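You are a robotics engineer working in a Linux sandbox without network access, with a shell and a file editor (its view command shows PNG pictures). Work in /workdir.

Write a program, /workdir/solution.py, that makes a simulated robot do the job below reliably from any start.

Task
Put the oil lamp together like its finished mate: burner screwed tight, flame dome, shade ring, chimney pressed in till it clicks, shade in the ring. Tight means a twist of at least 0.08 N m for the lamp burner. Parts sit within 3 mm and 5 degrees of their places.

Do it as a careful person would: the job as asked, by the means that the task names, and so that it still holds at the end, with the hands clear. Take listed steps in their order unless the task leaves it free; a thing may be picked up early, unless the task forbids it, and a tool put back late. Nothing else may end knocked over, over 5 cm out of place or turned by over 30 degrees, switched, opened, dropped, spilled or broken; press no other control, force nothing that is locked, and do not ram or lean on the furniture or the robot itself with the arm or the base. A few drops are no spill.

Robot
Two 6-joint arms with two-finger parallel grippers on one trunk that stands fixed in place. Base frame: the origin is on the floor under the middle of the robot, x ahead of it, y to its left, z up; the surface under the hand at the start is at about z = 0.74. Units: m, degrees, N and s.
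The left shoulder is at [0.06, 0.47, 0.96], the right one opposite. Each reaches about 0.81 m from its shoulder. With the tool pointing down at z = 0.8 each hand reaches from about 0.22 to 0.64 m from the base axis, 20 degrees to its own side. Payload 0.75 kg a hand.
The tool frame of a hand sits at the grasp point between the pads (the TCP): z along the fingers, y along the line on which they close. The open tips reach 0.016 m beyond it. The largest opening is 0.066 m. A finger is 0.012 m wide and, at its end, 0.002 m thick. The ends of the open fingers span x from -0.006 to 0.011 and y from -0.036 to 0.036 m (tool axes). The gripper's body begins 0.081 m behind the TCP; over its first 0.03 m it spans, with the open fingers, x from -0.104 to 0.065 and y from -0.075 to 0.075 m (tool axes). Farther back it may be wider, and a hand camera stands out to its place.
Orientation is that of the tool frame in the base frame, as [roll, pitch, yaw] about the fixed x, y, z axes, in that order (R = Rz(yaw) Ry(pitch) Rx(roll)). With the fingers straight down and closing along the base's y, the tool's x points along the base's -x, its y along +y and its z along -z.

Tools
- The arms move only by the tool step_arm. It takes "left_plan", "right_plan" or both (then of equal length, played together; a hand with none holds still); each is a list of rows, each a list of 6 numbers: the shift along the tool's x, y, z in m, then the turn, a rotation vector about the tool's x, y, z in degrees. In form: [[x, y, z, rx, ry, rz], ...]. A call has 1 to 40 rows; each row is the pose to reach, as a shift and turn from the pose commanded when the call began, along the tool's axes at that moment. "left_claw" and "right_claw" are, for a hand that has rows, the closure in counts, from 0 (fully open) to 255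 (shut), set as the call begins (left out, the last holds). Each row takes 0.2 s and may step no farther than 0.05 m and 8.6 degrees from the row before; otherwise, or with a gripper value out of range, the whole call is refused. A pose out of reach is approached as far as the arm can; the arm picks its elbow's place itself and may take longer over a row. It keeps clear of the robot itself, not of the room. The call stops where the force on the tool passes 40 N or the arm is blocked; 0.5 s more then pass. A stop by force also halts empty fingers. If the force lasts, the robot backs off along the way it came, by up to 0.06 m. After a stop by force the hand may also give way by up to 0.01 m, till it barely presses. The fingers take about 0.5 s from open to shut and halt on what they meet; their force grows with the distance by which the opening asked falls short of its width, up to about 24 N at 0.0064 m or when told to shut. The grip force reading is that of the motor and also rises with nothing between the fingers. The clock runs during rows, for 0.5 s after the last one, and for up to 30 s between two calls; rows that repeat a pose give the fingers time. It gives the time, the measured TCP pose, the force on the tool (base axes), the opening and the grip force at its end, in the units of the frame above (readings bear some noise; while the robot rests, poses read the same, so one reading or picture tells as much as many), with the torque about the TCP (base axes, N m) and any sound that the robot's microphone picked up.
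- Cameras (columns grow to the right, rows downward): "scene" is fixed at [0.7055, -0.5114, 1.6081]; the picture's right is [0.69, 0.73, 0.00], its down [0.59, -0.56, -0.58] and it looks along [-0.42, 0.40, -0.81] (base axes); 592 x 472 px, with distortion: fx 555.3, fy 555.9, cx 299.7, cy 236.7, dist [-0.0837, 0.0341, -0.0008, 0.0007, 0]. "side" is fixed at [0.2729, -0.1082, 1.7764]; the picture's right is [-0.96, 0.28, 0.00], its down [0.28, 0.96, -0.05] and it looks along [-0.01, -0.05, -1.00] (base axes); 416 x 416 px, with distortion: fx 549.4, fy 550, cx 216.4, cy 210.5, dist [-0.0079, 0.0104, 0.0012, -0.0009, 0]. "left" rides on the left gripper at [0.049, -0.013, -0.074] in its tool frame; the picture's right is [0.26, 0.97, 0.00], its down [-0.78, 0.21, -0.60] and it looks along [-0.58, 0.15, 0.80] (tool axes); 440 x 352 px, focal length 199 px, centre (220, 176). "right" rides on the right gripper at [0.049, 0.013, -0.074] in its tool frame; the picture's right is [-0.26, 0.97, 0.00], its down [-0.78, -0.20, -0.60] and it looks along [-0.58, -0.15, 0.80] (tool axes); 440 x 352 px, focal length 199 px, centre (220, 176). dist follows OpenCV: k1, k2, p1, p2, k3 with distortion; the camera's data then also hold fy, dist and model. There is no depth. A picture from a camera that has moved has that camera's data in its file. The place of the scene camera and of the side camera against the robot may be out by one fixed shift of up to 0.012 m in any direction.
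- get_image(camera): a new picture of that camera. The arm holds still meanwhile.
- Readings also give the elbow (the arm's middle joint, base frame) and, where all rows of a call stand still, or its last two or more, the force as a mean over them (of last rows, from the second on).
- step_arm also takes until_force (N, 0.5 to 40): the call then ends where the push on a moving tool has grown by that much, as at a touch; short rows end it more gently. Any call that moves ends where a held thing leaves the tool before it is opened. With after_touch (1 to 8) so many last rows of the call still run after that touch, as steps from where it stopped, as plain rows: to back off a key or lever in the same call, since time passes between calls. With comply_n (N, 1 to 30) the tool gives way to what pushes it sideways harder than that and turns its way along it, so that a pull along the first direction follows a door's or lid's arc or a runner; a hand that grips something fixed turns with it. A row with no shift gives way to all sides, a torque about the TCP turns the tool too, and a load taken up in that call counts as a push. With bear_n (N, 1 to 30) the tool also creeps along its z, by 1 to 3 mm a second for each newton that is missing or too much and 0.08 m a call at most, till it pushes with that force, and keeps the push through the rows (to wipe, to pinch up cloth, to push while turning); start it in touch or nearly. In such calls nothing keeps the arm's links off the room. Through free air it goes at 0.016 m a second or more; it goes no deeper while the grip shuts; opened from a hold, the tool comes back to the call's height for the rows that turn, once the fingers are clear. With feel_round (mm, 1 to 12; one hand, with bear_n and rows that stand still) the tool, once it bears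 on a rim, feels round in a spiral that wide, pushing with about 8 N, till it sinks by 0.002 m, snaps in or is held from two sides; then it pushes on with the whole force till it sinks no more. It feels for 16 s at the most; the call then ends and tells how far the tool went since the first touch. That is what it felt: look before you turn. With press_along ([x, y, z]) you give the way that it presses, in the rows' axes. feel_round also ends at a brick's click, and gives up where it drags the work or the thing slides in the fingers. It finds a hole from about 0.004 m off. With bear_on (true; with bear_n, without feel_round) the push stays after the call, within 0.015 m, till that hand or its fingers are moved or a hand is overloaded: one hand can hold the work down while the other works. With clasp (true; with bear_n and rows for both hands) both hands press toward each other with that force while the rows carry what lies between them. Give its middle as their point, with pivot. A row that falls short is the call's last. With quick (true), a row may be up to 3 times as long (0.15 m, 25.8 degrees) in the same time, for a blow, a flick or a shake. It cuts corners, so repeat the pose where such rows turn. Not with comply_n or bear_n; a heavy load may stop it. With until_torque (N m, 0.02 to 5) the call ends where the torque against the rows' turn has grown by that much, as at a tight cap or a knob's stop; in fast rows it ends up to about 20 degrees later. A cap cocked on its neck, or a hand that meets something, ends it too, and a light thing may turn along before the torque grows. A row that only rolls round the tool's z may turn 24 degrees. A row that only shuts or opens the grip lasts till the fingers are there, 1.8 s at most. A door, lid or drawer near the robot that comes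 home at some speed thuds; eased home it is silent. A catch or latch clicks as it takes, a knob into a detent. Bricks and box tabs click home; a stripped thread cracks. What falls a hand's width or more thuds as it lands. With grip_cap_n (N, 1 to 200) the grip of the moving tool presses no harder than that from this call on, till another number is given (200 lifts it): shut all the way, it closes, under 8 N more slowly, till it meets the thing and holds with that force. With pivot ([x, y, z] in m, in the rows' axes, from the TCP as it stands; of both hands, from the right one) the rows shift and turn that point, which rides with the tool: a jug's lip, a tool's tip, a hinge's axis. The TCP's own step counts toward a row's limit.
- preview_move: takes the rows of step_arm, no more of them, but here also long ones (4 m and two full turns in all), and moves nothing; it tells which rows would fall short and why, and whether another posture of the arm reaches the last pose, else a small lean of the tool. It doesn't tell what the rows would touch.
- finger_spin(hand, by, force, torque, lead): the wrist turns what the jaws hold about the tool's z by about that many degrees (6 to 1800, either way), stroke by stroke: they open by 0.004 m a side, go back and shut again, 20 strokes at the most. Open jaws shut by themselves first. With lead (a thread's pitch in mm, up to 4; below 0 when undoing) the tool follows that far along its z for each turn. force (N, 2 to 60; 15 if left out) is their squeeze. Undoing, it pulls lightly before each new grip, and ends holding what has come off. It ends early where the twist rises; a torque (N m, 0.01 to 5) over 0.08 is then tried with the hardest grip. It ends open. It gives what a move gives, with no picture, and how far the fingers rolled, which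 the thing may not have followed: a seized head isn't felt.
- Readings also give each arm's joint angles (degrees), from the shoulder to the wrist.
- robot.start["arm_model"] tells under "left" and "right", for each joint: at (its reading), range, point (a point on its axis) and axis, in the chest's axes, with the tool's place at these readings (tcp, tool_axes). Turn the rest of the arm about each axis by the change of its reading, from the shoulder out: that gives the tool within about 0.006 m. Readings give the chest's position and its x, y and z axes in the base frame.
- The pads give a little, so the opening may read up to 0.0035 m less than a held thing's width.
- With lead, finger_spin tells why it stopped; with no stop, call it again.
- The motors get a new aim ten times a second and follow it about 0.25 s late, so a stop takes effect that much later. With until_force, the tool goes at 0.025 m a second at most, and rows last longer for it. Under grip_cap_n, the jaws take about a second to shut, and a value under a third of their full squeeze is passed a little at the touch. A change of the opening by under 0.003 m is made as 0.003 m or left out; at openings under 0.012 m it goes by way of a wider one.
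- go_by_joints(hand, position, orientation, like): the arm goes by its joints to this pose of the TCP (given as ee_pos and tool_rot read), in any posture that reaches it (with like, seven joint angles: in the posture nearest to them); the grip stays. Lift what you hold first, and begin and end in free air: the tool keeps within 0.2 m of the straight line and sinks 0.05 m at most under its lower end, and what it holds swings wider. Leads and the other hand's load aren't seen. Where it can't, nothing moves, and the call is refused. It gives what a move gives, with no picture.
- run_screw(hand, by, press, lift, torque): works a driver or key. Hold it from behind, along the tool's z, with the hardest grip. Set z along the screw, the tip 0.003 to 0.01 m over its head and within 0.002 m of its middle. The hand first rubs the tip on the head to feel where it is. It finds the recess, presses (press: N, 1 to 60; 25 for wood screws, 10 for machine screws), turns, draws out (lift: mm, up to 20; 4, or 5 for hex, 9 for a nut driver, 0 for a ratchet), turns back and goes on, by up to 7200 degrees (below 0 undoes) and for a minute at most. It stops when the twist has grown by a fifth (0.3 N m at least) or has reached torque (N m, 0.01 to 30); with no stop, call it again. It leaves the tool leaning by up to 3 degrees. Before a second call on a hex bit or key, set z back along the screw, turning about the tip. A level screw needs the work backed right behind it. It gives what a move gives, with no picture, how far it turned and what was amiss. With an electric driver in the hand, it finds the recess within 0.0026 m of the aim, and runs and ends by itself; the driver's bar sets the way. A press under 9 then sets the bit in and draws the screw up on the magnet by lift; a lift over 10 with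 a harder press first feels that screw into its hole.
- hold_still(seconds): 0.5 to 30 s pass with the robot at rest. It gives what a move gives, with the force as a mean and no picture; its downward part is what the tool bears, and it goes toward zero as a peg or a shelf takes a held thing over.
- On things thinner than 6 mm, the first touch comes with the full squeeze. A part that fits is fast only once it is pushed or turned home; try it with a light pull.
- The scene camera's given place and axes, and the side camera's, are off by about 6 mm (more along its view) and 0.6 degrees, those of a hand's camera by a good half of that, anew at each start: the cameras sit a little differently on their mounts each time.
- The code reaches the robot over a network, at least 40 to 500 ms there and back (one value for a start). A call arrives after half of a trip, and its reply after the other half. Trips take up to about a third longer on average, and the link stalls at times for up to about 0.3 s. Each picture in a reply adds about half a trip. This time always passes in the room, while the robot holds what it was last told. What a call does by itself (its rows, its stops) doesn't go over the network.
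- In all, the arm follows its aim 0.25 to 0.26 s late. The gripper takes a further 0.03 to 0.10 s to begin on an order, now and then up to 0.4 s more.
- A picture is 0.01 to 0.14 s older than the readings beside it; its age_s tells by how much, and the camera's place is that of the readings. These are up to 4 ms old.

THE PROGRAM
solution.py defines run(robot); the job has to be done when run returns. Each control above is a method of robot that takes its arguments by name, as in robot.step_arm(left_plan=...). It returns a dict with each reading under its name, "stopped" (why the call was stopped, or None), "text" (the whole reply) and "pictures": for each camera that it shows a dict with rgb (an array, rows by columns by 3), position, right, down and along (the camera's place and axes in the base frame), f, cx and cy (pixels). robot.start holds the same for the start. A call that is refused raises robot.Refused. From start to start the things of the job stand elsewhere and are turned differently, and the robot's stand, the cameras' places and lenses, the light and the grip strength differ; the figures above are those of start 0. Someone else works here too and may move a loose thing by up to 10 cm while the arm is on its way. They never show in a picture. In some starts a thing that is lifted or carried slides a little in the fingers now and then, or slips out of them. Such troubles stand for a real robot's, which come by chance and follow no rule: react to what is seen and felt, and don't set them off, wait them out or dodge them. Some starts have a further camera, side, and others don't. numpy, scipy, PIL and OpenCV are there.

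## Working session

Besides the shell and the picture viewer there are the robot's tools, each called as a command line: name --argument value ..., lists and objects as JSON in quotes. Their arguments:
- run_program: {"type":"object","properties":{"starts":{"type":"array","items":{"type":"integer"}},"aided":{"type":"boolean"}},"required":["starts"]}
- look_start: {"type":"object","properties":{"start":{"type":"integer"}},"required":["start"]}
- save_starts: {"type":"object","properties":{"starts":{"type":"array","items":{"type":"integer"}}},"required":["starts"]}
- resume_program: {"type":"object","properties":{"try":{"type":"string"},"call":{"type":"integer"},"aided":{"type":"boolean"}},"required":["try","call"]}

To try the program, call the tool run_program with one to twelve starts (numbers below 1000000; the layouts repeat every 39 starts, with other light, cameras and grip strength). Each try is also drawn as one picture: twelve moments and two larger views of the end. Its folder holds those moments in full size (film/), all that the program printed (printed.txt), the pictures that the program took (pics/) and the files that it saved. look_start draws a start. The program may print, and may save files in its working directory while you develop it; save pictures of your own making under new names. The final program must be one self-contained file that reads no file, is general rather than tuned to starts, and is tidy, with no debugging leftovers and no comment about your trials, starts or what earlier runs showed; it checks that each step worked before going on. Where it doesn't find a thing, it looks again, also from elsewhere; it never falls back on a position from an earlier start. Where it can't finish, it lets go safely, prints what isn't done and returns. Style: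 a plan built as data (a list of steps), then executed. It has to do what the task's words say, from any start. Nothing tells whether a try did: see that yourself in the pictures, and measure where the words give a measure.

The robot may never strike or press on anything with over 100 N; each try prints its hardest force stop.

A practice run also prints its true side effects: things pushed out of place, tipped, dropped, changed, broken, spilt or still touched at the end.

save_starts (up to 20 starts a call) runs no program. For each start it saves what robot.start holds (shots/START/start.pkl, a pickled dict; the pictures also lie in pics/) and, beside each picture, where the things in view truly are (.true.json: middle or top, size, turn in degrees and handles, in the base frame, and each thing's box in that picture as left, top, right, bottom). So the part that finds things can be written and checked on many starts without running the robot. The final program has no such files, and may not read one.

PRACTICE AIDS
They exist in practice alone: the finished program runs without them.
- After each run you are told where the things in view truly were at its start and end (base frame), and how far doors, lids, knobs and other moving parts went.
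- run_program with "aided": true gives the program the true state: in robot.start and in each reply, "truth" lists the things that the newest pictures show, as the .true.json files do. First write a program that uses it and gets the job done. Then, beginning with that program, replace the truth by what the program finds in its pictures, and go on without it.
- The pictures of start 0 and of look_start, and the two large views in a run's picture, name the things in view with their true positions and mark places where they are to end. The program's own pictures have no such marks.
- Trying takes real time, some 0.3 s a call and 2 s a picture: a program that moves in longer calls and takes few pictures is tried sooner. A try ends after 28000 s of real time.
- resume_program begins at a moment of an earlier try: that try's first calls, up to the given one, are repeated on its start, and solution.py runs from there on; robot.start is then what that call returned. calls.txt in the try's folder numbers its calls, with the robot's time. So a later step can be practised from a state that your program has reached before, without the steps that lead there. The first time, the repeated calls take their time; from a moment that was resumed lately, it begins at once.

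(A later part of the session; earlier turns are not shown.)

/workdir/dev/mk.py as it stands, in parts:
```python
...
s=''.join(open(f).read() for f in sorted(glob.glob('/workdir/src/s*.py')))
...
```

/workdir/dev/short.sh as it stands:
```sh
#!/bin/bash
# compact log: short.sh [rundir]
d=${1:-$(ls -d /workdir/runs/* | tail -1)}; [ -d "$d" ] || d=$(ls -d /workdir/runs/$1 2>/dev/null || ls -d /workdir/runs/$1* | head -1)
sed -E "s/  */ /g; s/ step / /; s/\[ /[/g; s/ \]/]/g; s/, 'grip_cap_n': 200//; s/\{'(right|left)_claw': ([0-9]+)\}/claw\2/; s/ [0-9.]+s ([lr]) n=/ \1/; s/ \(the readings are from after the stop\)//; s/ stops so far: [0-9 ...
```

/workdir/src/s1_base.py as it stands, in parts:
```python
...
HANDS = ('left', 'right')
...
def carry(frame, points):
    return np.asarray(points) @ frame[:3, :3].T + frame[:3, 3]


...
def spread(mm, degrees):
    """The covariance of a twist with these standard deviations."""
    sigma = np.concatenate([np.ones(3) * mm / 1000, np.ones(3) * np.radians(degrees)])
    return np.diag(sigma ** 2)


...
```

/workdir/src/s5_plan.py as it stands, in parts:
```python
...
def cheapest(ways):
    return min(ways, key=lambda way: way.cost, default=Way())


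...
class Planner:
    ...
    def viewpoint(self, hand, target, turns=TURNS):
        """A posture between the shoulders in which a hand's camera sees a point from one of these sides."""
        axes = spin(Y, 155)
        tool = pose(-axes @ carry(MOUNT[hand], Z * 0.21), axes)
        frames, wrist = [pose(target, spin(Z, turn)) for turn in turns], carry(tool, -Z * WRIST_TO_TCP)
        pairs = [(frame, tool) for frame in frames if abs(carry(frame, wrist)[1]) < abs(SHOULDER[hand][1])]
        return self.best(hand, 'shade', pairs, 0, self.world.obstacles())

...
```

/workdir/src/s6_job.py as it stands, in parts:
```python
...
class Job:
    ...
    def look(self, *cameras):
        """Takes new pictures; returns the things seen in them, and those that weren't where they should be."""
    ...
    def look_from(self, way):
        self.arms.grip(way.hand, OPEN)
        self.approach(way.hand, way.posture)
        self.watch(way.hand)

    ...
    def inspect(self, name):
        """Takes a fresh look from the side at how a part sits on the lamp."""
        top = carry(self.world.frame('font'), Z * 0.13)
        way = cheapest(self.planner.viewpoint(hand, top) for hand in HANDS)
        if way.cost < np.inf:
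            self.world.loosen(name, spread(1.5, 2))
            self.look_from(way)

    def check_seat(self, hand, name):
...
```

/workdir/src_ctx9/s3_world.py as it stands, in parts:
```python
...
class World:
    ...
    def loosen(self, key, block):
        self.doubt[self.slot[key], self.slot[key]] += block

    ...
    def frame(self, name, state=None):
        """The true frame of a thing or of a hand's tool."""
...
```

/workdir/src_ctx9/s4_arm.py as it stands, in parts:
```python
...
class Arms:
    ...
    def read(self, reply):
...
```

run_program --starts '[111,12,9,33,100,5]' --aided true

```text
start 111: the program ran to its end; ended at 470 s after 282 calls; force stops 0; side effects: none; picture: runs/046_start111/film.png
truly, at the start (base frame, m): china lamp font middle [0.536, -0.161, 0.788], turned -13.0 degrees; flame dome middle [0.432, 0.03, 0.753], turned -173.0 degrees; shade ring middle [0.528, 0.077, 0.744], turned 93.0 degrees; lamp shade middle [0.61, -0.312, 0.774], turned 149.0 degrees; lamp burner middle [0.42, -0.071, 0.76], turned 20.0 degrees; lamp chimney middle [0.649, -0.024, 0.76], turned -36.0 degrees; new idler wheel middle [0.408, 0.25, 0.745], turned -90.0 degrees; cracked idler wheel middle [0.498, 0.245, 0.745], turned -90.0 degrees; green scrap tray middle [0.613, 0.225, 0.751], turned -90.0 degrees; portable record player middle [0.528, 0.44, 0.796], turned -90.0 degrees
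truly, at the end (base frame, m): china lamp font middle [0.449, -0.223, 0.788], turned -18.0 degrees; flame dome middle [0.449, -0.223, 0.868], turned 157.0 degrees; shade ring middle [0.45, -0.223, 0.853], turned 27.0 degrees; lamp shade middle [0.449, -0.223, 0.885], turned 162.0 degrees; lamp burner middle [0.454, -0.221, 0.849], turned 24.0 degrees; lamp chimney middle [0.449, -0.223, 0.908], turned 172.0 degrees; portable record player middle [0.528, 0.44, 0.796], turned -90.0 degrees; new idler wheel middle [0.408, 0.25, 0.745], turned -90.0 degrees; cracked idler wheel middle [0.498, 0.245, 0.745], turned -90.0 degrees
The lamp is put together.

start 12: the program ran to its end; ended at 593 s after 276 calls; force stops 0; side effects: none; picture: runs/046_start12/film.png
truly, at the start (base frame, m): china lamp font middle [0.444, -0.029, 0.788], turned -93.0 degrees; flame dome middle [0.531, 0.009, 0.753], turned -66.0 degrees; shade ring middle [0.549, 0.132, 0.744], turned -89.0 degrees; lamp shade middle [0.671, -0.19, 0.774], turned -108.0 degrees; lamp burner middle [0.324, -0.094, 0.76], turned 61.0 degrees; lamp chimney middle [0.453, -0.139, 0.76], turned -164.0 degrees; new idler wheel middle [0.358, 0.35, 0.745], turned -90.0 degrees; cracked idler wheel middle [0.448, 0.345, 0.745], turned -90.0 degrees
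truly, at the end (base frame, m): china lamp font middle [0.448, -0.032, 0.788], turned -92.0 degrees; flame dome middle [0.448, -0.031, 0.868], turned -2.0 degrees; shade ring middle [0.449, -0.032, 0.853], turned -108.0 degrees; lamp shade middle [0.45, -0.032, 0.885], turned -81.0 degrees; lamp burner middle [0.444, -0.034, 0.849], turned -155.0 degrees; lamp chimney middle [0.448, -0.032, 0.908], turned -34.0 degrees; new idler wheel middle [0.358, 0.35, 0.745], turned -90.0 degrees; portable record player middle [0.478, 0.54, 0.796], turned -90.0 degrees; cracked idler wheel middle [0.448, 0.345, 0.745], turned -90.0 degrees
Trouble when I came to set the flame dome on the burner: the dome has been moved.
The lamp is put together.

start 9: the program ran to its end; ended at 448 s after 238 calls; force stops 0; side effects: none; picture: runs/046_start9/film.png
truly, at the start (base frame, m): china lamp font middle [0.35, -0.1, 0.788], turned 177.0 degrees; flame dome middle [0.479, -0.103, 0.753], turned -128.0 degrees; shade ring middle [0.335, 0.163, 0.744], turned 79.0 degrees; lamp shade middle [0.385, -0.251, 0.774], turned -143.0 degrees; lamp burner middle [0.354, 0.039, 0.76], turned 48.0 degrees; lamp chimney middle [0.518, -0.189, 0.76], turned 23.0 degrees; finished oil lamp middle [0.648, 0.03, 0.851], turned -120.0 degrees; new idler wheel middle [0.258, 0.4, 0.745], turned -90.0 degrees; cracked idler wheel middle [0.348, 0.395, 0.745], turned -90.0 degrees
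truly, at the end (base frame, m): china lamp font middle [0.352, -0.103, 0.788], turned 164.0 degrees; flame dome middle [0.352, -0.102, 0.868], turned -173.0 degrees; shade ring middle [0.352, -0.102, 0.853], turned 1.0 degrees; lamp shade middle [0.353, -0.103, 0.885], turned -165.0 degrees; lamp burner middle [0.351, -0.098, 0.849], turned 102.0 degrees; lamp chimney middle [0.352, -0.103, 0.908], turned -36.0 degrees; new idler wheel middle [0.258, 0.4, 0.745], turned -90.0 degrees; cracked idler wheel middle [0.348, 0.395, 0.745], turned -90.0 degrees; green scrap tray middle [0.463, 0.375, 0.751], turned -90.0 degrees
Trouble when I came to set the shade ring on the burner: the ring has been moved.
The lamp is put together.

start 33: the program ran to its end; ended at 511 s after 268 calls; force stops 0; side effects: none; picture: runs/046_start33/film.png
truly, at the start (base frame, m): china lamp font middle [0.536, -0.161, 0.788], turned -13.0 degrees; flame dome middle [0.432, 0.03, 0.753], turned -173.0 degrees; shade ring middle [0.528, 0.077, 0.744], turned 93.0 degrees; lamp shade middle [0.61, -0.312, 0.774], turned 149.0 degrees; lamp burner middle [0.42, -0.071, 0.76], turned 20.0 degrees; lamp chimney middle [0.649, -0.024, 0.76], turned -36.0 degrees; new idler wheel middle [0.408, 0.25, 0.745], turned -90.0 degrees; cracked idler wheel middle [0.498, 0.245, 0.745], turned -90.0 degrees; green scrap tray middle [0.613, 0.225, 0.751], turned -90.0 degrees; portable record player middle [0.528, 0.44, 0.796], turned -90.0 degrees
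truly, at the end (base frame, m): china lamp font middle [0.498, -0.213, 0.788], turned -32.0 degrees; flame dome middle [0.497, -0.213, 0.868], turned 157.0 degrees; shade ring middle [0.498, -0.213, 0.853], turned 26.0 degrees; lamp shade middle [0.497, -0.213, 0.885], turned 146.0 degrees; lamp burner middle [0.496, -0.209, 0.849], turned 113.0 degrees; lamp chimney middle [0.498, -0.213, 0.908], turned -65.0 degrees; new idler wheel middle [0.408, 0.25, 0.745], turned -90.0 degrees
Trouble when I came to stand the font within reach: the font has been moved.
Trouble when I came to press the chimney in till it clicks: the chimney is not where it was.
Trouble when I came to clear the hands and check the lamp: the shade is not where it was.
The lamp is put together.

start 100: the program ran to its end; ended at 561 s after 256 calls; force stops 0; side effects: none; picture: runs/046_start100/film.png
truly, at the start (base frame, m): china lamp font middle [0.427, -0.061, 0.788], turned 161.0 degrees; flame dome middle [0.319, -0.032, 0.753], turned 31.0 degrees; shade ring middle [0.313, 0.102, 0.744], turned -171.0 degrees; lamp shade middle [0.275, -0.33, 0.774], turned 84.0 degrees; lamp burner middle [0.313, -0.148, 0.76], turned 152.0 degrees; lamp chimney middle [0.393, -0.227, 0.76], turned -96.0 degrees; cracked idler wheel middle [0.348, 0.295, 0.745], turned -90.0 degrees; new idler wheel middle [0.258, 0.3, 0.745], turned -90.0 degrees; green scrap tray middle [0.463, 0.275, 0.751], turned -90.0 degrees; tent card middle [0.628, 0.05, 0.765], turned -90.0 degrees; finished oil lamp middle [0.648, -0.07, 0.851], turned -120.0 degrees; portable record player middle [0.378, 0.49, 0.796], turned -90.0 degrees
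truly, at the end (base frame, m): china lamp font middle [0.428, -0.063, 0.788], turned 162.0 degrees; flame dome middle [0.428, -0.063, 0.868], turned 30.0 degrees; shade ring middle [0.428, -0.063, 0.853], turned 162.0 degrees; lamp shade middle [0.429, -0.062, 0.885], turned 40.0 degrees; lamp burner middle [0.426, -0.068, 0.849], turned -120.0 degrees; lamp chimney middle [0.428, -0.063, 0.908], turned -120.0 degrees; portable record player middle [0.378, 0.49, 0.796], turned -90.0 degrees; new idler wheel middle [0.258, 0.3, 0.745], turned -90.0 degrees; cracked idler wheel middle [0.348, 0.295, 0.745], turned -90.0 degrees; green scrap tray middle [0.463, 0.275, 0.751], turned -90.0 degrees
Trouble when I came to set the shade ring on the burner: the ring is not between the fingers.
The lamp is put together.

start 5: the program ran to its end; ended at 684 s after 332 calls; force stops 0; side effects: none; picture: runs/046_start5/film.png
truly, at the start (base frame, m): china lamp font middle [0.468, -0.117, 0.788], turned -90.0 degrees; flame dome middle [0.529, 0.029, 0.753], turned 158.0 degrees; shade ring middle [0.489, 0.143, 0.744], turned -96.0 degrees; lamp shade middle [0.38, -0.236, 0.774], turned -160.0 degrees; lamp burner middle [0.611, -0.09, 0.76], turned -68.0 degrees; lamp chimney middle [0.578, -0.255, 0.76], turned -42.0 degrees; new idler wheel middle [0.358, 0.4, 0.745], turned -90.0 degrees; cracked idler wheel middle [0.448, 0.395, 0.745], turned -90.0 degrees; finished oil lamp middle [0.748, 0.03, 0.851], turned -120.0 degrees; green scrap tray middle [0.563, 0.375, 0.751], turned -90.0 degrees
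truly, at the end (base frame, m): china lamp font middle [0.43, -0.075, 0.788], turned -92.0 degrees; flame dome middle [0.43, -0.076, 0.868], turned 138.0 degrees; shade ring middle [0.43, -0.076, 0.853], turned -64.0 degrees; lamp shade middle [0.431, -0.075, 0.885], turned -121.0 degrees; lamp burner middle [0.426, -0.073, 0.849], turned 158.0 degrees; lamp chimney middle [0.43, -0.075, 0.908], turned -62.0 degrees; new idler wheel middle [0.358, 0.4, 0.745], turned -90.0 degrees; cracked idler wheel middle [0.448, 0.395, 0.745], turned -90.0 degrees; portable record player middle [0.478, 0.59, 0.796], turned -90.0 degrees
Trouble when I came to stand the font within reach: the font is not between the fingers.
Trouble when I came to stand the font within reach: the font has been moved.
Trouble when I came to screw the burner tight: the burner is not between the fingers.
The lamp is put together.
```

```bash
cd /workdir && dev/short.sh runs/046_start33 | awk '/STEP set the shade in/{p=1} p' | cut -c1-230 | tail -90
```

```text
STEP set the shade in the ring
>> pick shade ('right',0.14,20,[15.0,36.0,73.0,7.0,52.0,-18.0])
#218 r3 claw0 [496. -215.5 993.] g65.9
#219 r15 [607.9 -310.7 879.7] g65.9
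#220 look right sh:0.93/0.8/0 ms:0.80/0.6/3 ma:0.93/0.6/4 | err sh[2.6 7.2 0.6]
#221 r8 [606.6 -310.3 828.6] g65.9
 settle [-1.51 -0.28 -2.44] [-0.02 0.11 0.01] q [15. 40. 76. 7. 45. -20.]
#222 look right sh:0.93/0.8/0 ms:0.71/0.7/2 ma:0.93/0.7/2 | err sh[2.6 7.1 0.6]
#223 r5 [607.8 -310.2 816.5] g65.9
 settle [-0.35 -0.32 0.68] [0.01 -0.04 -0.16] q [15. 41. 76. 8. 43. -20.]
#224 look right sh:0.85/0.8/0 ms:0.83/0.7/2 ma:0.91/0.7/1 | err sh[2.5 7. 0.6]
#225 r3 claw255 [607.5 -310.1 815.5] g49.3
#226 look right sh:0.90/0.7/0 ma:0.95/0.4/1 | err sh[2.3 6.9 -0.6]t0.2/0
#227 r9 [608.4 -311. 854.3] g49.3
#228 look right sh:0.84/0.7/0 ma:1.00/0.4/0 | err sh[1.8 7.3 -0.6]t0.2/0
#229 r20 [498.1 -214. 1079.] g49.3
#230 look right sh:0.86/0.7/0 ms:0.96/0.4/0 | err sh[1.5 5.6 -0.5]t0.4/0
>> align right shade 0.124
#231 r8 [496.9 -214.4 1052.2] g49.3
#232 r5 [497.6 -213.6 1050.] g49.3
#233 r5 [499.4 -214.3 1050.5] g49.3
 settle [1.09 0.44 0.4] [-0.07 -0.17 0.05] q [31. 17. 71. -1. 72. 4.]
#234 look right sh:0.83/0.7/0 ms:0.96/0.6/0 | err sh[1.5 6.5 -0.6]t0.2/0
#235 look scene ms:0.72/0.9/1 ma:0.88/0.9/0 sh:0.95/0.7/1 fo:0.96/0.9/0 ri:0.91/0.8/1 bu:0.83/0.3/0 ch:0.84/0.5/1 | err fo[1. 6. 0.] ri[2. 6.1 -0.4]t0.2/0 sh[1.6 6.6 0.1]t0.2/0 bu[1.2 6.5 1.]t0.5/0 ch[1. 6. 0.]t0.0/0
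#236 look side | err
#237 r5 [499.5 -215.2 1049.7] g49.3
#238 r4 [498.6 -215. 1049.5] g49.3
 settle [0.15 -0.28 -1.15] [-0.08 0.32 0.05] q [31. 17. 71. -1. 72. 4.]
#239 look right sh:0.85/0.7/0 ms:0.98/0.6/0 | err sh[1.4 5.8 -0.1]t0.4/1
#240 look scene ms:0.71/0.9/1 ma:0.89/0.9/0 sh:0.96/0.7/1 fo:0.95/0.9/0 ri:0.89/0.8/1 bu:0.84/0.4/0 ch:0.83/0.5/1 | err fo[0.9 5.9 0.] ri[1.9 6. -0.4]t0.2/0 sh[1.5 5.7 -0.2]t0.4/1 bu[1.1 6.4 1.]t0.5/0 ch[0.9 6. -0.]t0.1/0
#241 look side | err
>> align right shade 0.016
#242 r15 [496.3 -213.6 942.8] g49.3
 settle [-0.67 -0.57 0.24] [-0.4 0.02 0.2] q [32. 20. 88. -2. 53. 5.]
#243 look right sh:0.83/0.4/0 ch:0.51/0.5/5 ms:0.84/0.7/4 | err sh[2.2 4.8 0.6]t0.6/1 ch[0.2 6.7 -0.2]t0.3/0
#244 r5 [495.1 -211.6 941.1] g49.3
#245 r4 [495.3 -212.5 940.7] g49.3
 settle [-0.24 -0.57 -1.69] [-0.23 -0.05 -0.05] q [32. 20. 88. -2. 52. 5.]
#246 look right sh:0.84/0.4/0 ch:0.61/0.5/1 ms:0.88/0.7/1 | err sh[2.2 5.1 -0.9]t0.3/0 ch[0.2 6.8 -0.1]t0.3/0
MARK offered shade 246
>> sink right shade 0
#247 r8 [497.8 -211.8 926.6] g49.3
 misfit [3.3 0.54 0.27] 0.8
>> leave right shade font
#248 r5 [497.1 -212.3 926.6] g49.3
 press 0 moved [-0. -0.03 0.02 0.06 0.21 -0.02] lag [0.01 0.3 0.21 -0.04 -0.03 0.04]
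#249 r3 claw0 [496.5 -212.8 924.5] g65.9
#250 r10 [497. -213.2 990.5] g65.9
#251 look right sh:0.92/0.6/0 ms:0.92/0.9/1 ma:0.87/0.9/1 ch!:0.16/0.6/-1 | err sh[2.5 6.2 -1.1]t0.6/0
 seat shade [0. 0. 0.]
MARK shade 251
STEP clear the hands and check the lamp
>> inspect shade
#252 r3 claw0 [497. -213. 991.2] g65.9
#253 r21 [397.9 -246.9 924.7] g65.9
#254 look right sh:0.73/0.8/4 fo:0.92/0.8/3 ri:0.64/0.1/3 ms:0.95/0.2/0 ch:0.74/0.6/2 | err fo[1.4 5.6 0.] ri[1.4 5.7 -0.3]t0.2/0 sh[-0.8 5.2 -1.2]t0.7/0 ch[1.2 5.9 0.]t0.2/0
 inspected burner[0.28 0.48 0.46] dome[0.03 0.19 0.02] ring[0.09 -0.06 0.15] chimney[0.1 -0.09 0.22] shade[3.49 -0.31 0.73]
>> pick shade ('right',0.21,20,[32.0,17.0,82.0,-2.0,61.0,4.0])
#255 r3 claw0 [397.6 -247.1 924.] g65.9
#256 r19 [496.5 -213.8 996.5] g65.9
#257 look right sh:0.92/0.6/4 ms:0.90/0.8/5 ma:0.83/0.9/1 ch!:0.28/0.6/-1 | err sh[1.1 6.1 -1.1]t0.3/0
#258 r9 [496.1 -212.7 943.1] g65.9
 settle [-0.23 0.03 1.36] [-0.19 0.05 -0.17] q [32. 19. 88. -4. 53. 9.]
#259 look right sh!:0.74/0.6/25 ch:0.81/0.6/1 ms:0.89/0.7/1 | err ch[2. 6.1 0.1]t0.2/0
PRINT Trouble when I came to clear the hands and check the lamp: the shade is not where it was.
>> recover
#260 r3 claw0 [495.9 -212.8 942.6] g65.9
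#261 r9 [496.8 -212.8 995.2] g65.9
#262 look right ms:0.92/0.9/1 ma:0.81/0.9/1 ch!:0.14/0.9/-1 | err
search shade ['right'] False [0.03 0.03] true tilt 0 
search_lamp shade True [0.9 0.9 0.9] [0.04 0.31 -0.1] 4.333173277782758
>> inspect shade
#263 r3 claw0 [497. -212.6 996.2] g65.9
#264 r21 [398. -247.2 924.] g65.9
#265 look right sh:0.91/0.6/2 fo:0.92/0.8/0 ri:0.63/0.2/2 ms:0.93/0.2/1 ch:0.84/0.6/5 | err fo[2.2 5.9 0.] ri[2.2 6.1 -0.4]t0.1/0 sh[0.4 5.9 -0.7]t3.4/0 ch[2.1 6.1 0.3]t0.1/0
 inspected burner[0.27 0.48 0.46] dome[0.02 0.2 0.02] ring[0.15 -0.09 0.12] chimney[0.07 0.15 0.14] shade[0.84 0.27 3.39]
#266 r16 [216.9 -479.3 1023.1] g65.9
#267 look scene ms:0.71/0.9/1 ma:0.91/0.9/0 sh:0.91/0.6/3 fo:0.94/0.8/1 ri:0.99/0.3/0 ch:0.95/0.5/0 | err fo[1.6 6.2 0.] ri[1.7 6.3 -0.3]t0.1/0 sh[0.3 6.3 -0.9]t2.7/0 ch[1.6 6.4 0.3]t0.1/0
#268 look side sh:0.93/0.9/5 do:1.00/0.3/1 ch:0.51/0.8/0 | err do[2.5 5.9 -0.2]t0.0/0 sh[0.4 6.1 -0.8]t2.0/0 ch[1.4 6.1 0.3]t0.1/0
MARK shade 268
PRINT The lamp is put together.
real 503 cpu 46
```

View /workdir/runs/046_start33/film.png

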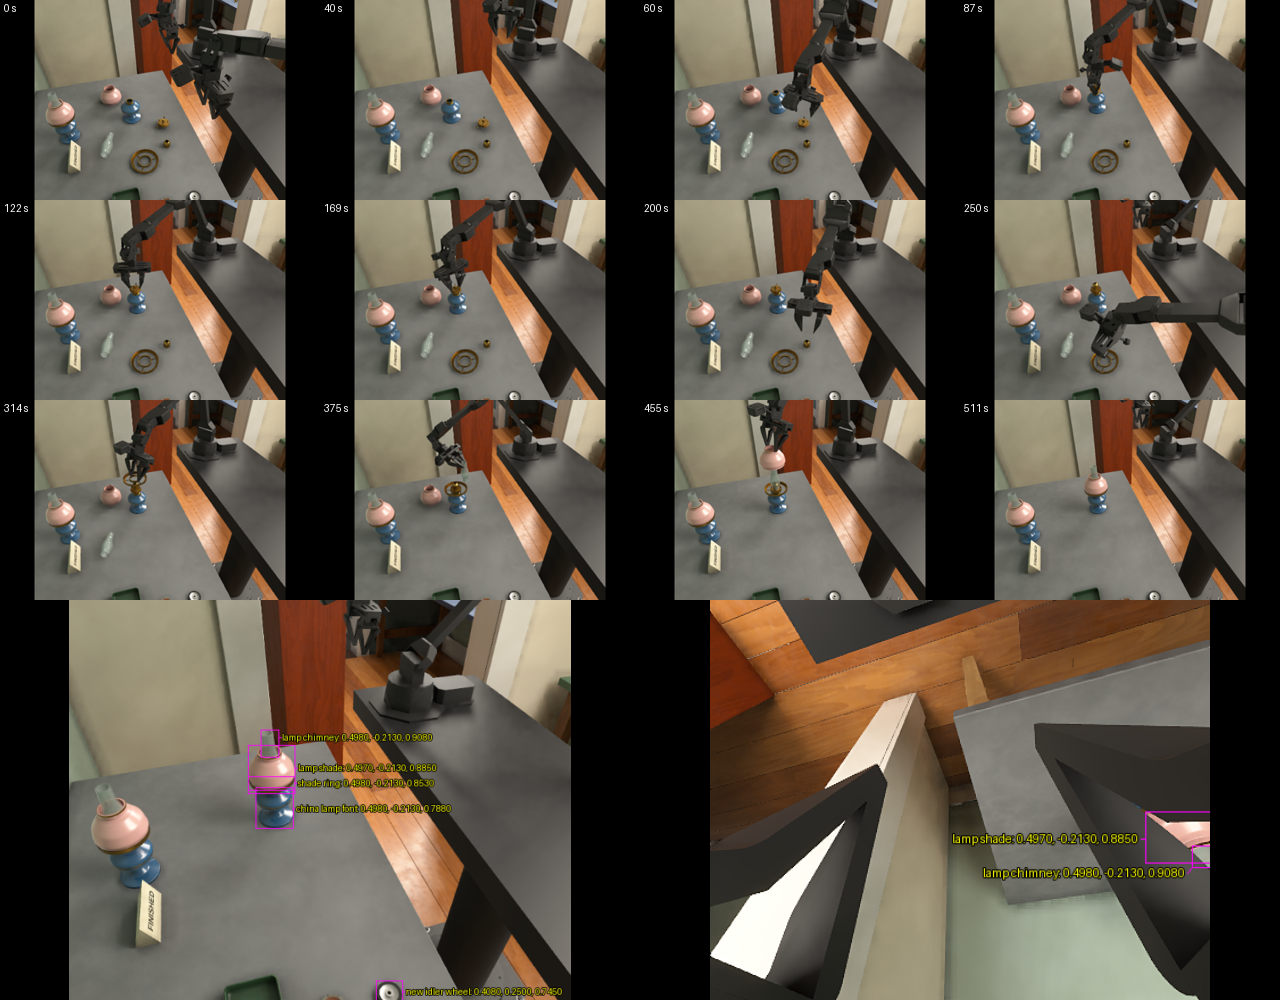

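```bash
cd /workdir && python3 - <<'E'
p='src/s6_job.py'; s=open(p).read()
a='''        """Takes a fresh look from the side at how a part sits on the lamp."""
        top = carry(self.world.frame('font'), Z * 0.13)
        way = cheapest(self.planner.viewpoint(hand, top) for hand in HANDS)
        if way.cost < np.inf:
            self.world.loosen(name, spread(1.5, 2))
            self.look_from(way)
'''
b='''        """Takes a fresh look at how a part sits on the lamp: from the side, and with the fixed cameras."""
        top = carry(self.world.frame('font'), Z * 0.13)
        way = cheapest(self.planner.viewpoint(hand, top) for hand in HANDS)
        if way.cost < np.inf:
            self.world.loosen(name, spread(1.5, 2))
            self.look_from(way)
            self.look(*self.arms.cameras)
'''
assert s.count(a)==1; open(p,'w').write(s.replace(a,b))
E
python3 dev/mk.py 046_start33 251
```

```text
(no output)
```

resume_program --try "046_start33" --call 251 --aided true

```text
start 33: the program ran to its end; ended at 490 s after 8 calls; force stops 0; side effects: none; picture: runs/047_start33/film.png
truly, at the start (base frame, m): china lamp font middle [0.536, -0.161, 0.788], turned -13.0 degrees; flame dome middle [0.432, 0.03, 0.753], turned -173.0 degrees; shade ring middle [0.528, 0.077, 0.744], turned 93.0 degrees; lamp shade middle [0.61, -0.312, 0.774], turned 149.0 degrees; lamp burner middle [0.42, -0.071, 0.76], turned 20.0 degrees; lamp chimney middle [0.649, -0.024, 0.76], turned -36.0 degrees; new idler wheel middle [0.408, 0.25, 0.745], turned -90.0 degrees; cracked idler wheel middle [0.498, 0.245, 0.745], turned -90.0 degrees; green scrap tray middle [0.613, 0.225, 0.751], turned -90.0 degrees; portable record player middle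 [0.528, 0.44, 0.796], turned -90.0 degrees
truly, at the end (base frame, m): china lamp font middle [0.498, -0.213, 0.788], turned -32.0 degrees; flame dome middle [0.497, -0.213, 0.868], turned 157.0 degrees; shade ring middle [0.498, -0.213, 0.853], turned 26.0 degrees; lamp shade middle [0.497, -0.213, 0.885], turned 146.0 degrees; lamp burner middle [0.496, -0.209, 0.849], turned 113.0 degrees; lamp chimney middle [0.498, -0.213, 0.908], turned -65.0 degrees; portable record player middle [0.528, 0.44, 0.796], turned -90.0 degrees; new idler wheel middle [0.408, 0.25, 0.745], turned -90.0 degrees; turntable platter middle [0.468, 0.668, 0.76], turned -90.0 degrees
The lamp is put together.
```

```bash
cd /workdir && dev/short.sh runs/047_start33 | cut -c1-230; python3 dev/mk.py final && rm -rf src_ctx10 && cp -r src src_ctx10 && wc -l solution.py && grep -n "open(\|pickle\|truth\|aided\|import \|print(" solution.py; awk 'length>120' solution.py | wc -l; python3 -m pyflakes solution.py 2>&1 | head
```

```text
STEP clear the hands and check the lamp
>> inspect shade
#252 r3 claw0 [497.1 -213.2 991.2] g65.9
#253 r21 [397.5 -246.7 924.] g65.9
#254 look right sh:0.72/0.8/3 fo:0.91/0.8/3 ri:0.61/0.1/3 ms:0.95/0.3/0 ch:0.85/0.6/3 | err fo[1.4 5.4 0.] ri[1.4 5.5 -0.3]t0.2/0 sh[-0.8 4.9 -1.2]t0.4/0 ch[1.2 5.6 0.]t0.2/0
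#255 look scene ms:0.71/0.9/1 ma:0.90/0.9/0 sh:0.88/0.6/2 fo:0.94/0.8/1 ri:0.99/0.3/0 ch:0.97/0.5/0 | err fo[1.2 5.7 0.] ri[1.3 5.8 -0.3]t0.2/0 sh[-0.2 5.3 -1.6]t0.4/0 ch[1.1 6. 0.]t0.2/0
#256 look side sh:0.93/0.8/1 do:1.00/0.3/1 ch!:0.44/0.5/-1 | err do[2.2 5.7 -0.2]t0.0/0 sh[-0. 5.4 -1.6]t0.3/0
 inspected burner[0.27 0.48 0.46] dome[0.04 0.2 0.04] ring[0.1 -0.04 0.14] chimney[0.07 -0.12 0.22] shade[2.46 -0.66 0.32]
#257 r16 [217.3 -478.9 1023.7] g65.9
#258 look scene ms:0.72/0.9/1 ma:0.86/0.9/0 sh:0.90/0.6/1 fo:0.96/0.8/0 ri:0.97/0.3/0 ch:0.94/0.5/0 | err fo[1.1 5.8 0.] ri[1.2 5.9 -0.3]t0.1/0 sh[0.2 5.5 -1.7]t0.4/0 ch[1. 6. -0.]t0.2/0
#259 look side sh:0.95/1.0/1 do:1.00/0.3/1 ch!:0.40/0.5/-1 | err do[2.1 5.7 -0.2]t0.1/0 sh[0.2 5.5 -1.7]t0.4/0
MARK shade 259
PRINT The lamp is put together.
real 12 cpu 1
2006 solution.py
8:import copy
9:import itertools
10:from collections.abc import Callable
11:from contextlib import suppress
12:from dataclasses import dataclass, replace
14:import cv2
15:import numpy as np
16:from scipy.spatial.transform import Rotation
1970:                print(f'Trouble when I came to {step.words}: {trouble}.')
2004:            print('Not done: ' + '; '.join(left.words for left in PLAN[number:]) + '.')
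2006:    print('The lamp is put together.')
0
python3.13: No module named pyflakes
```

```bash
cd /workdir && cat src/s2_vision.py
```

```text
# ---------------------------------------------------------------- shapes

class Shape:
    """A solid of revolution, drawn as closed loops of (radius, height) in mm, anticlockwise."""
    CELL = 0.0001

    def __init__(self, colour, *loops):
        loops = [np.array(loop) / 1000 for loop in loops]
        self.colour = colour
        self.start = np.vstack(loops)
        self.run = np.vstack([np.roll(loop, -1, 0) - loop for loop in loops])
        before = np.vstack([loop - np.roll(loop, 1, 0) for loop in loops])
        self.normal, self.normal_before = (unit(d[:, ::-1] * [1, -1]) for d in (self.run, before))
        self.radius, self.height = self.start.max(0)
        self.middle = Z * self.height / 2
        self.size = np.hypot(self.radius, self.height / 2)
        solid = np.zeros((int(self.height / self.CELL) + 6, int(self.radius / self.CELL) + 5), np.uint8)
        for loop in loops:
            cv2.fillPoly(solid, [np.round(loop / self.CELL + [0, 2]).astype(np.int32)], 1)
        self.solid = cv2.erode(solid, np.ones((3, 3), np.uint8)) > 0
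        heights = np.linspace(0, self.height, int(self.height / 0.003) + 2)
        rows = solid[np.round(heights / self.CELL + 2).astype(int)]
        self.skin = np.column_stack([(rows * np.arange(rows.shape[1])).max(1) * self.CELL, heights])

    def points(self):
        """Points spread over the outside."""
        turn = np.radians(np.arange(0, 360, 30))
        r, z = self.skin[np.linspace(0, len(self.skin) - 1, 7).astype(int)].T[..., None]
        return np.stack([r * np.cos(turn), r * np.sin(turn), z + 0 * turn], -1).reshape(-1, 3)

    def distance(self, points):
        """How far points keep from the outside; below zero within it."""
        r = np.hypot(points[:, 0], points[:, 1])[:, None] - self.skin[:, 0]
        z = np.maximum(abs(points[:, 2:] - self.skin[:, 1]) - 0.0015, 0)
        return np.where(z > 0, np.hypot(np.maximum(r, 0), z), r).min(1)

    def blocks(self, starts, ways, length):
        """Which of these rays pass through the solid within their length."""
        nearest = ((self.middle - starts) * ways).sum(1)
        half = np.sqrt(np.maximum(self.size ** 2 + nearest ** 2 - ((self.middle - starts) ** 2).sum(1), 0))
        first, last = np.maximum(nearest - half, 0.0002), np.minimum(nearest + half, length)
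        blocked = last > first
        t = first[blocked, None] + (last - first)[blocked, None] * np.linspace(0, 1, 90) ** 1.5
        at = starts[blocked, None] + ways[blocked, None] * t[..., None]
        row = np.clip(at[..., 2] / self.CELL + 2.5, 0, self.solid.shape[0] - 1).astype(int)
        column = np.minimum(np.hypot(at[..., 0], at[..., 1]) / self.CELL + 0.5, self.solid.shape[1] - 1)
        blocked[blocked] = self.solid[row, column.astype(int)].any(1)
        return blocked

    def edges(self, eye, step):
        """Edge points that can be seen from the eye, with their tangents and outward ways."""
        off, facing = np.hypot(eye[0], eye[1]), np.arctan2(eye[1], eye[0])
        r, z = self.start.T
        a, b = self.normal_before, self.normal

        count = np.where(r > 0, 2 * np.pi * r / step + 6, 0).astype(int)
        i = np.repeat(np.arange(len(r)), count)
        turn = 2 * np.pi * (np.arange(len(i)) - (np.cumsum(count) - count)[i] + i % 2 / 2) / count[i]
        front_a, front_b = (n[i, 0] * (off * np.cos(turn) - r[i]) + n[i, 1] * (eye[2] - z[i]) > 0
                            for n in (a, b))
        convex, sharp = a[:, 0] * b[:, 1] > a[:, 1] * b[:, 0], (a * b).sum(1) < 0.6
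        keep = (front_a != front_b) & convex[i] | front_a & front_b & sharp[i]
        i, turn = i[keep], turn[keep]
        circles = np.column_stack([turn, self.start[i], np.tile([0, 1, 0], (len(i), 1)), unit(a + b)[i]])

        grazing = (b[:, 0] * r - b[:, 1] * (eye[2] - z)) / np.maximum(b[:, 0] * off, 1e-9)
        count = np.where((b[:, 0] > 1e-6) & (abs(grazing) < 1), norm(self.run, axis=1) / step + 0.8, 0)
        count = count.astype(int)
        i = np.repeat(np.arange(len(r)), count)
        along = (np.arange(len(i)) - (np.cumsum(count) - count)[i] + 0.5) / count[i]
        sides = [np.column_stack([way * np.arccos(grazing[i]), self.start[i] + self.run[i] * along[:, None],
                                  np.insert(unit(self.run)[i], 1, 0, axis=1), b[i]]) for way in (1, -1)]

        rows = np.vstack([circles] + sides)
        cos, sin = np.cos(rows[:, 0] + facing), np.sin(rows[:, 0] + facing)
        points, tangents, outward = (
            np.column_stack([out * cos - side * sin, out * sin + side * cos, up])
            for out, side, up in ((rows[:, 1], 0, rows[:, 2]), rows[:, 3:6].T, (rows[:, 6], 0, rows[:, 7])))
        seen = ~self.blocks(points + outward * 0.0001, unit(eye - points), np.inf)
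        return points[seen], tangents[seen], outward[seen]


SHAPES = {
    'font': Shape('blue', [(0, 0), (39.8, 0), (39.8, 4.4), (26.2, 9), (16.4, 15.4), (13, 22.6), (12.7, 27.9),
                           (13.9, 33.7), (22.9, 40.6), (34, 46.9), (39.4, 52.1), (41.1, 61), (39.9, 67.9),
                           (32.3, 75.2), (24.1, 82.6), (15.3, 85.8), (14.3, 95.9), (11, 96), (10.8, 87),
                           (0, 87)]),
    'burner': Shape('brass', [(0, 0), (10.9, 0), (10.8, 6), (13.7, 6), (19.9, 11.5), (20, 15.4), (24, 15.6),
                              (24, 16.3), (20.5, 16.3), (20.5, 24.4), (6.1, 24.4), (6, 38), (4.7, 40), (0, 40)]),
    'dome': Shape('brass', [(11.1, 0), (12.4, 0), (12.4, 18.4), (11.2, 22.4), (7, 27), (6, 27), (10, 22),
                            (11.1, 18)]),
    'ring': Shape('brass', [(40.9, 0), (49.3, 0), (49.9, 8.8), (48.5, 9), (47.4, 1.7), (40.9, 1.2)],
                  [(21, 0), (25.1, 0), (25.2, 7), (21, 7.2)]),
    'chimney': Shape('glass', [(14.7, 0), (16.25, 0), (16.2, 16.4), (21.55, 33.8), (21.6, 47.3), (14.1, 75),
                               (13.05, 108), (11.5, 108), (12.6, 75), (20, 47), (20, 34), (14.7, 16.5)]),
    'shade': Shape('pink', [(42.9, 0), (46.2, 0), (45.9, 8.1), (49.2, 12), (49.8, 18.3), (47.7, 28.5),
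                            (44.1, 38.2), (36.7, 48), (30.5, 55.6), (25.3, 58.7), (24.8, 69.1), (21.6, 69.1),
                            (21.5, 58.5), (33, 48), (44, 25)]),
}
COLLAR = 0.086


# ---------------------------------------------------------------- pictures

def sample(image, uv):
    uv = uv.astype(np.float32)
    return cv2.remap(image, uv[..., 0], uv[..., 1], cv2.INTER_LINEAR, borderMode=cv2.BORDER_CONSTANT)


def disc(radius):
    return cv2.getStructuringElement(cv2.MORPH_ELLIPSE, (2 * radius + 1, 2 * radius + 1))


@dataclass
class Outline:
    """A shape's edge points in the room and in a picture; rim marks those against the background."""
    points: np.ndarray
    uv: np.ndarray
    normal: np.ndarray
    rim: np.ndarray
    share: float


@dataclass
class Fit:
    """A fitted frame, what the picture says of a twist from it, and how well it agrees."""
    frame: np.ndarray
    information: np.ndarray = None
    pull: np.ndarray = None
    quality: float = 0.0
    share: float = 0.0


class View:
    """One picture with its lens, its place and the parts of it that the robot leaves free."""

    def __init__(self, camera, picture, frame):
        self.camera, self.frame = camera, frame
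        self.image = picture['rgb'].astype(np.float32)
        self.focal = np.array([picture['f'], picture.get('fy', picture['f'])])
        self.centre = np.array([picture['cx'], picture['cy']]) - 0.5
        self.bend = np.array(picture.get('dist', np.zeros(5)), float)
        self.free = np.ones(self.image.shape[:2], np.float32)
        self.colours = {}

    def lens(self, local):
        depth = np.maximum(local[..., 2], 0.004)
        x, y = local[..., 0] / depth, local[..., 1] / depth
        if self.bend.any():
            k1, k2, p1, p2, k3 = self.bend
            r = np.minimum(x * x + y * y, 1)
            gain = 1 + r * (k1 + r * (k2 + r * k3))
            x, y = (x * gain + 2 * p1 * x * y + p2 * (r + 2 * x * x),
                    y * gain + 2 * p2 * x * y + p1 * (r + 2 * y * y))
        return np.stack([x, y], -1) * self.focal + self.centre

    def project(self, points):
        return self.lens(carry(inverse(self.frame), points))

    def depth(self, points):
        return (points - self.frame[:3, 3]) @ self.frame[:3, 2]

    def scale(self, points):
        """Pixels to the metre at these points."""
        return self.focal[0] / np.maximum(self.depth(points), 0.02)

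    def shows(self, points):
        return (sample(self.free, self.project(points)[None])[0] > 0.99) & (self.depth(points) > 0.02)

    def cover(self, solids, margin):
        """Takes convex solids, each given by its corners, out of the free part."""
        mask = np.zeros(self.free.shape, np.uint8)
        for corners in solids:
            if self.depth(corners).max() > 0.01:
                uv = np.clip(self.project(corners), -4000, 4000)
                cv2.fillConvexPoly(mask, cv2.convexHull(np.round(uv).astype(np.int32)), 1)
        self.free[cv2.dilate(mask, disc(margin)) > 0] = 0

    def sort_colours(self, grey):
        """Maps how much each pixel looks like each material; returns the table's tint and lightness."""
        logs = np.log(cv2.GaussianBlur(self.image, (0, 0), 0.8) + 4)
        tint = np.dstack([logs[..., 0] - logs[..., 1], logs[..., 1] - logs[..., 2], logs.mean(2)])
        spots = table_grid(0.015, (0.22, 0.68), (-0.5, 0.2))
        spots = spots[self.shows(spots)]
        if len(spots) > 250 or grey is None:
            seen = sample(tint, self.project(spots)[None])[0] if len(spots) > 50 else tint.reshape(-1, 3)
            plain = (abs(seen[:, 0]) < 0.15) & (abs(seen[:, 1] - 0.06) < 0.17)
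            grey = np.median(seen[plain] if plain.any() else seen, 0)
        red, yellow, light = np.moveaxis(tint - grey.astype(np.float32), -1, 0)
        soft = cv2.GaussianBlur(red, (0, 0), 1.0)
        self.colours = {
            'blue': ramp(-red - yellow, 0.14, 0.38),
            'brass': ramp(yellow, 0.2, 0.55) * ramp(red, 0.55, 0.42) * ramp(red, -0.05, 0.05),
            'pink': ramp(red, 0.07, 0.17) * ramp(yellow, 0.22, 0.14) * ramp(light, -1.0, -0.6),
            'glass': ramp(-soft, 0.012, 0.055) * ramp(-red - yellow, 0.25, 0.12) * ramp(light, -0.55, -0.25)
            * ramp(-soft, 0.24, 0.16),
            'table': ramp(np.hypot(red, yellow), 0.1, 0.04),
            'pale': ramp(np.hypot(red, yellow), 0.55, 0.35) * ramp(light, -0.6, -0.2)}
        return grey

    def outline(self, shape, frame, screens=(), spacing=3.0):
        """The shape's edges that neither the robot nor one of the screens (shape, frame) hides."""
        eye = self.frame[:3, 3]
        local_eye = carry(inverse(frame), eye)
        step = max(spacing * norm(local_eye - shape.middle) / self.focal[0], shape.size / 25)
        local, tangents, outward = shape.edges(local_eye, step)
        beside = local + unit(np.cross(tangents, local - local_eye)) * np.sign(
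            (np.cross(tangents, local - local_eye) * outward).sum(1))[:, None] * shape.size * 0.04
        rim = ~shape.blocks(np.tile(local_eye, (len(local), 1)), unit(beside - local_eye), np.inf)
        if shape.colour == 'blue':
            rim &= local[:, 2] < COLLAR
        points = carry(frame, local)
        keep = self.shows(points) if len(points) else np.zeros(0, bool)
        for screen, at in screens:
            starts, goal = carry(inverse(at), points[keep]), carry(inverse(at), eye)
            keep[keep] = ~screen.blocks(starts, unit(goal - starts), norm(goal - starts, axis=1))
        uv = self.project(points[keep])
        along = unit(self.project(carry(frame, local + tangents * 1e-4)[keep]) - uv)
        normal = along[:, ::-1] * [1, -1]
        normal *= np.sign(((self.project(carry(frame, beside)[keep]) - uv) * normal).sum(1))[:, None]
        return Outline(points[keep], uv, normal, rim[keep], rim[keep].sum() / max(rim.sum(), 1))

    def seek(self, uv, normal, reach, image=None):
        """The offset and strength of the edge near each point: any edge, or a fall in the given image."""
        t = np.arange(-reach - 1, reach + 1.01, 0.5)
        line = uv[:, None] + normal[:, None] * t[:, None]
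        across = (normal[:, ::-1] * [-1, 1])[:, None]
        values = sum(sample(self.image if image is None else image, line + across * k) for k in (-1, 0, 1)) / 3
        slope = values[:, :-2] - values[:, 2:]
        if image is None:
            light = slope.mean(-1)
            slope = np.sqrt(light ** 2 + 4 * ((slope - light[..., None]) ** 2).sum(-1))
        slope = np.maximum(slope, 0) * (sample(self.free, line)[:, 1:-1] > 0.99)
        before, here, after, t = slope[:, :-2], slope[:, 1:-1], slope[:, 2:], t[2:-2]
        peaks = here * ((here >= before) & (here > after) & (before > 0) & (after > 0))
        at = np.arange(len(uv)), (peaks * np.exp(-0.6 * (t / reach) ** 2)).argmax(1)
        curve = np.minimum(before[at] - 2 * here[at] + after[at], -1e-6)
        return t[at[1]] + 0.5 * np.clip(0.5 * (before[at] - after[at]) / curve, -1, 1), peaks[at]

    def slopes(self, points, normal, origin):
        """How far each edge point moves along its normal for a twist about the origin."""
        uv = self.project(points)
        push = np.column_stack([((self.project(points + axis * 1e-5) - uv) * normal).sum(1) / 1e-5
                                for axis in np.eye(3)])
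        return np.hstack([push, np.cross(points - origin, push)])

    def match(self, shape, frame, reach, screens=()):
        """Slides the outline over its colour's map; returns the best score and its shift in pixels."""
        line = self.outline(shape, frame, screens, 4.0)
        if line.rim.sum() < 10:
            return 0.0, np.zeros(2)
        pick = np.flatnonzero(line.rim)[::max(1, line.rim.sum() // 70)]
        size = shape.size * self.scale(carry(frame, shape.middle))
        depth = max(1.5, size * 0.04) if shape is SHAPES['ring'] else max(2.3, size * 0.08)
        ticks = np.linspace(-reach, reach, 2 * int(min(reach / depth * 1.2, 22)) + 3)
        shifts = np.stack(np.meshgrid(ticks, ticks), -1).reshape(-1, 2)
        inside, outside = (line.uv[pick] + way * depth * line.normal[pick] + shifts[:, None] for way in (-1, 1))
        free = sample(self.free, inside) * sample(self.free, outside)
        colour = self.colours[shape.colour]
        score = ((sample(colour, inside) - sample(colour, outside)) * free).sum(1)
        score /= np.maximum(free.sum(1), len(pick) * min(0.55 / line.share, 1.6))
        best = (score - 0.03 * (norm(shifts, axis=1) / reach) ** 2).argmax()
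        return score[best], shifts[best]

    def fit(self, shape, frame, expected, prior, screens=(), reaches=(3, 2, 1.5)):
        """Pulls the shape onto the picture's edges, from frame on, under a prior about expected."""
        stiffness = np.linalg.inv(prior)
        for reach in reaches:
            line = self.outline(shape, frame, screens)
            if line.rim.sum() < 10:
                return Fit(frame)
            by_colour = reach > 3
            offset, strength = self.seek(line.uv, line.normal, reach,
                                         self.colours[shape.colour] if by_colour else None)
            weight = ramp(strength, 0.04, 0.15) * line.rim if by_colour else ramp(strength, 2, 8)
            weight = weight * np.where(line.rim, 1, 0.5) * 8 / reach ** 2
            offset += 0 if by_colour else 0.15 * line.rim
            slopes = self.slopes(line.points, line.normal, frame[:3, 3])
            twist, back = np.zeros(6), change(frame, expected)
            for width, power in ((0.6, 1), (0.4, 1), (0.35, 2), (0.35, 2), (0.35, 2)):
                trust = weight / (1 + ((offset - slopes @ twist) / (reach * width)) ** 2) ** power
                information = slopes.T @ (slopes * trust[:, None])
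                twist = np.linalg.solve(information + stiffness, slopes.T @ (trust * offset) + stiffness @ back)
            frame = nudged(frame, twist)
        miss = offset - slopes @ twist
        on_edge = (ramp(abs(miss), 1.2, 0.7) * ramp(strength, 1.5, 4))[line.rim].mean()
        inset = max(1.5, (0.075 if shape.colour == 'glass' else 0.03) * shape.size * self.scale(frame[:3, 3]))
        inside, outside = ((line.uv + way * inset * line.normal)[None, line.rim] for way in (-1, 1))
        coloured = sample(self.colours[shape.colour], inside)
        if shape.colour == 'glass':
            pale = self.colours['pale']
            coloured = np.maximum(coloured, sample(pale, inside) - sample(pale, outside))
        return Fit(frame, information, slopes.T @ (trust * miss), on_edge * ramp(coloured.mean(), 0.1, 0.45),
                   line.share)


def table_grid(step, x=(0.14, 0.84), y=(-0.66, 0.44)):
    return np.stack(np.meshgrid(np.arange(*x, step), np.arange(*y, step), [TABLE]), -1).reshape(-1, 3)
```

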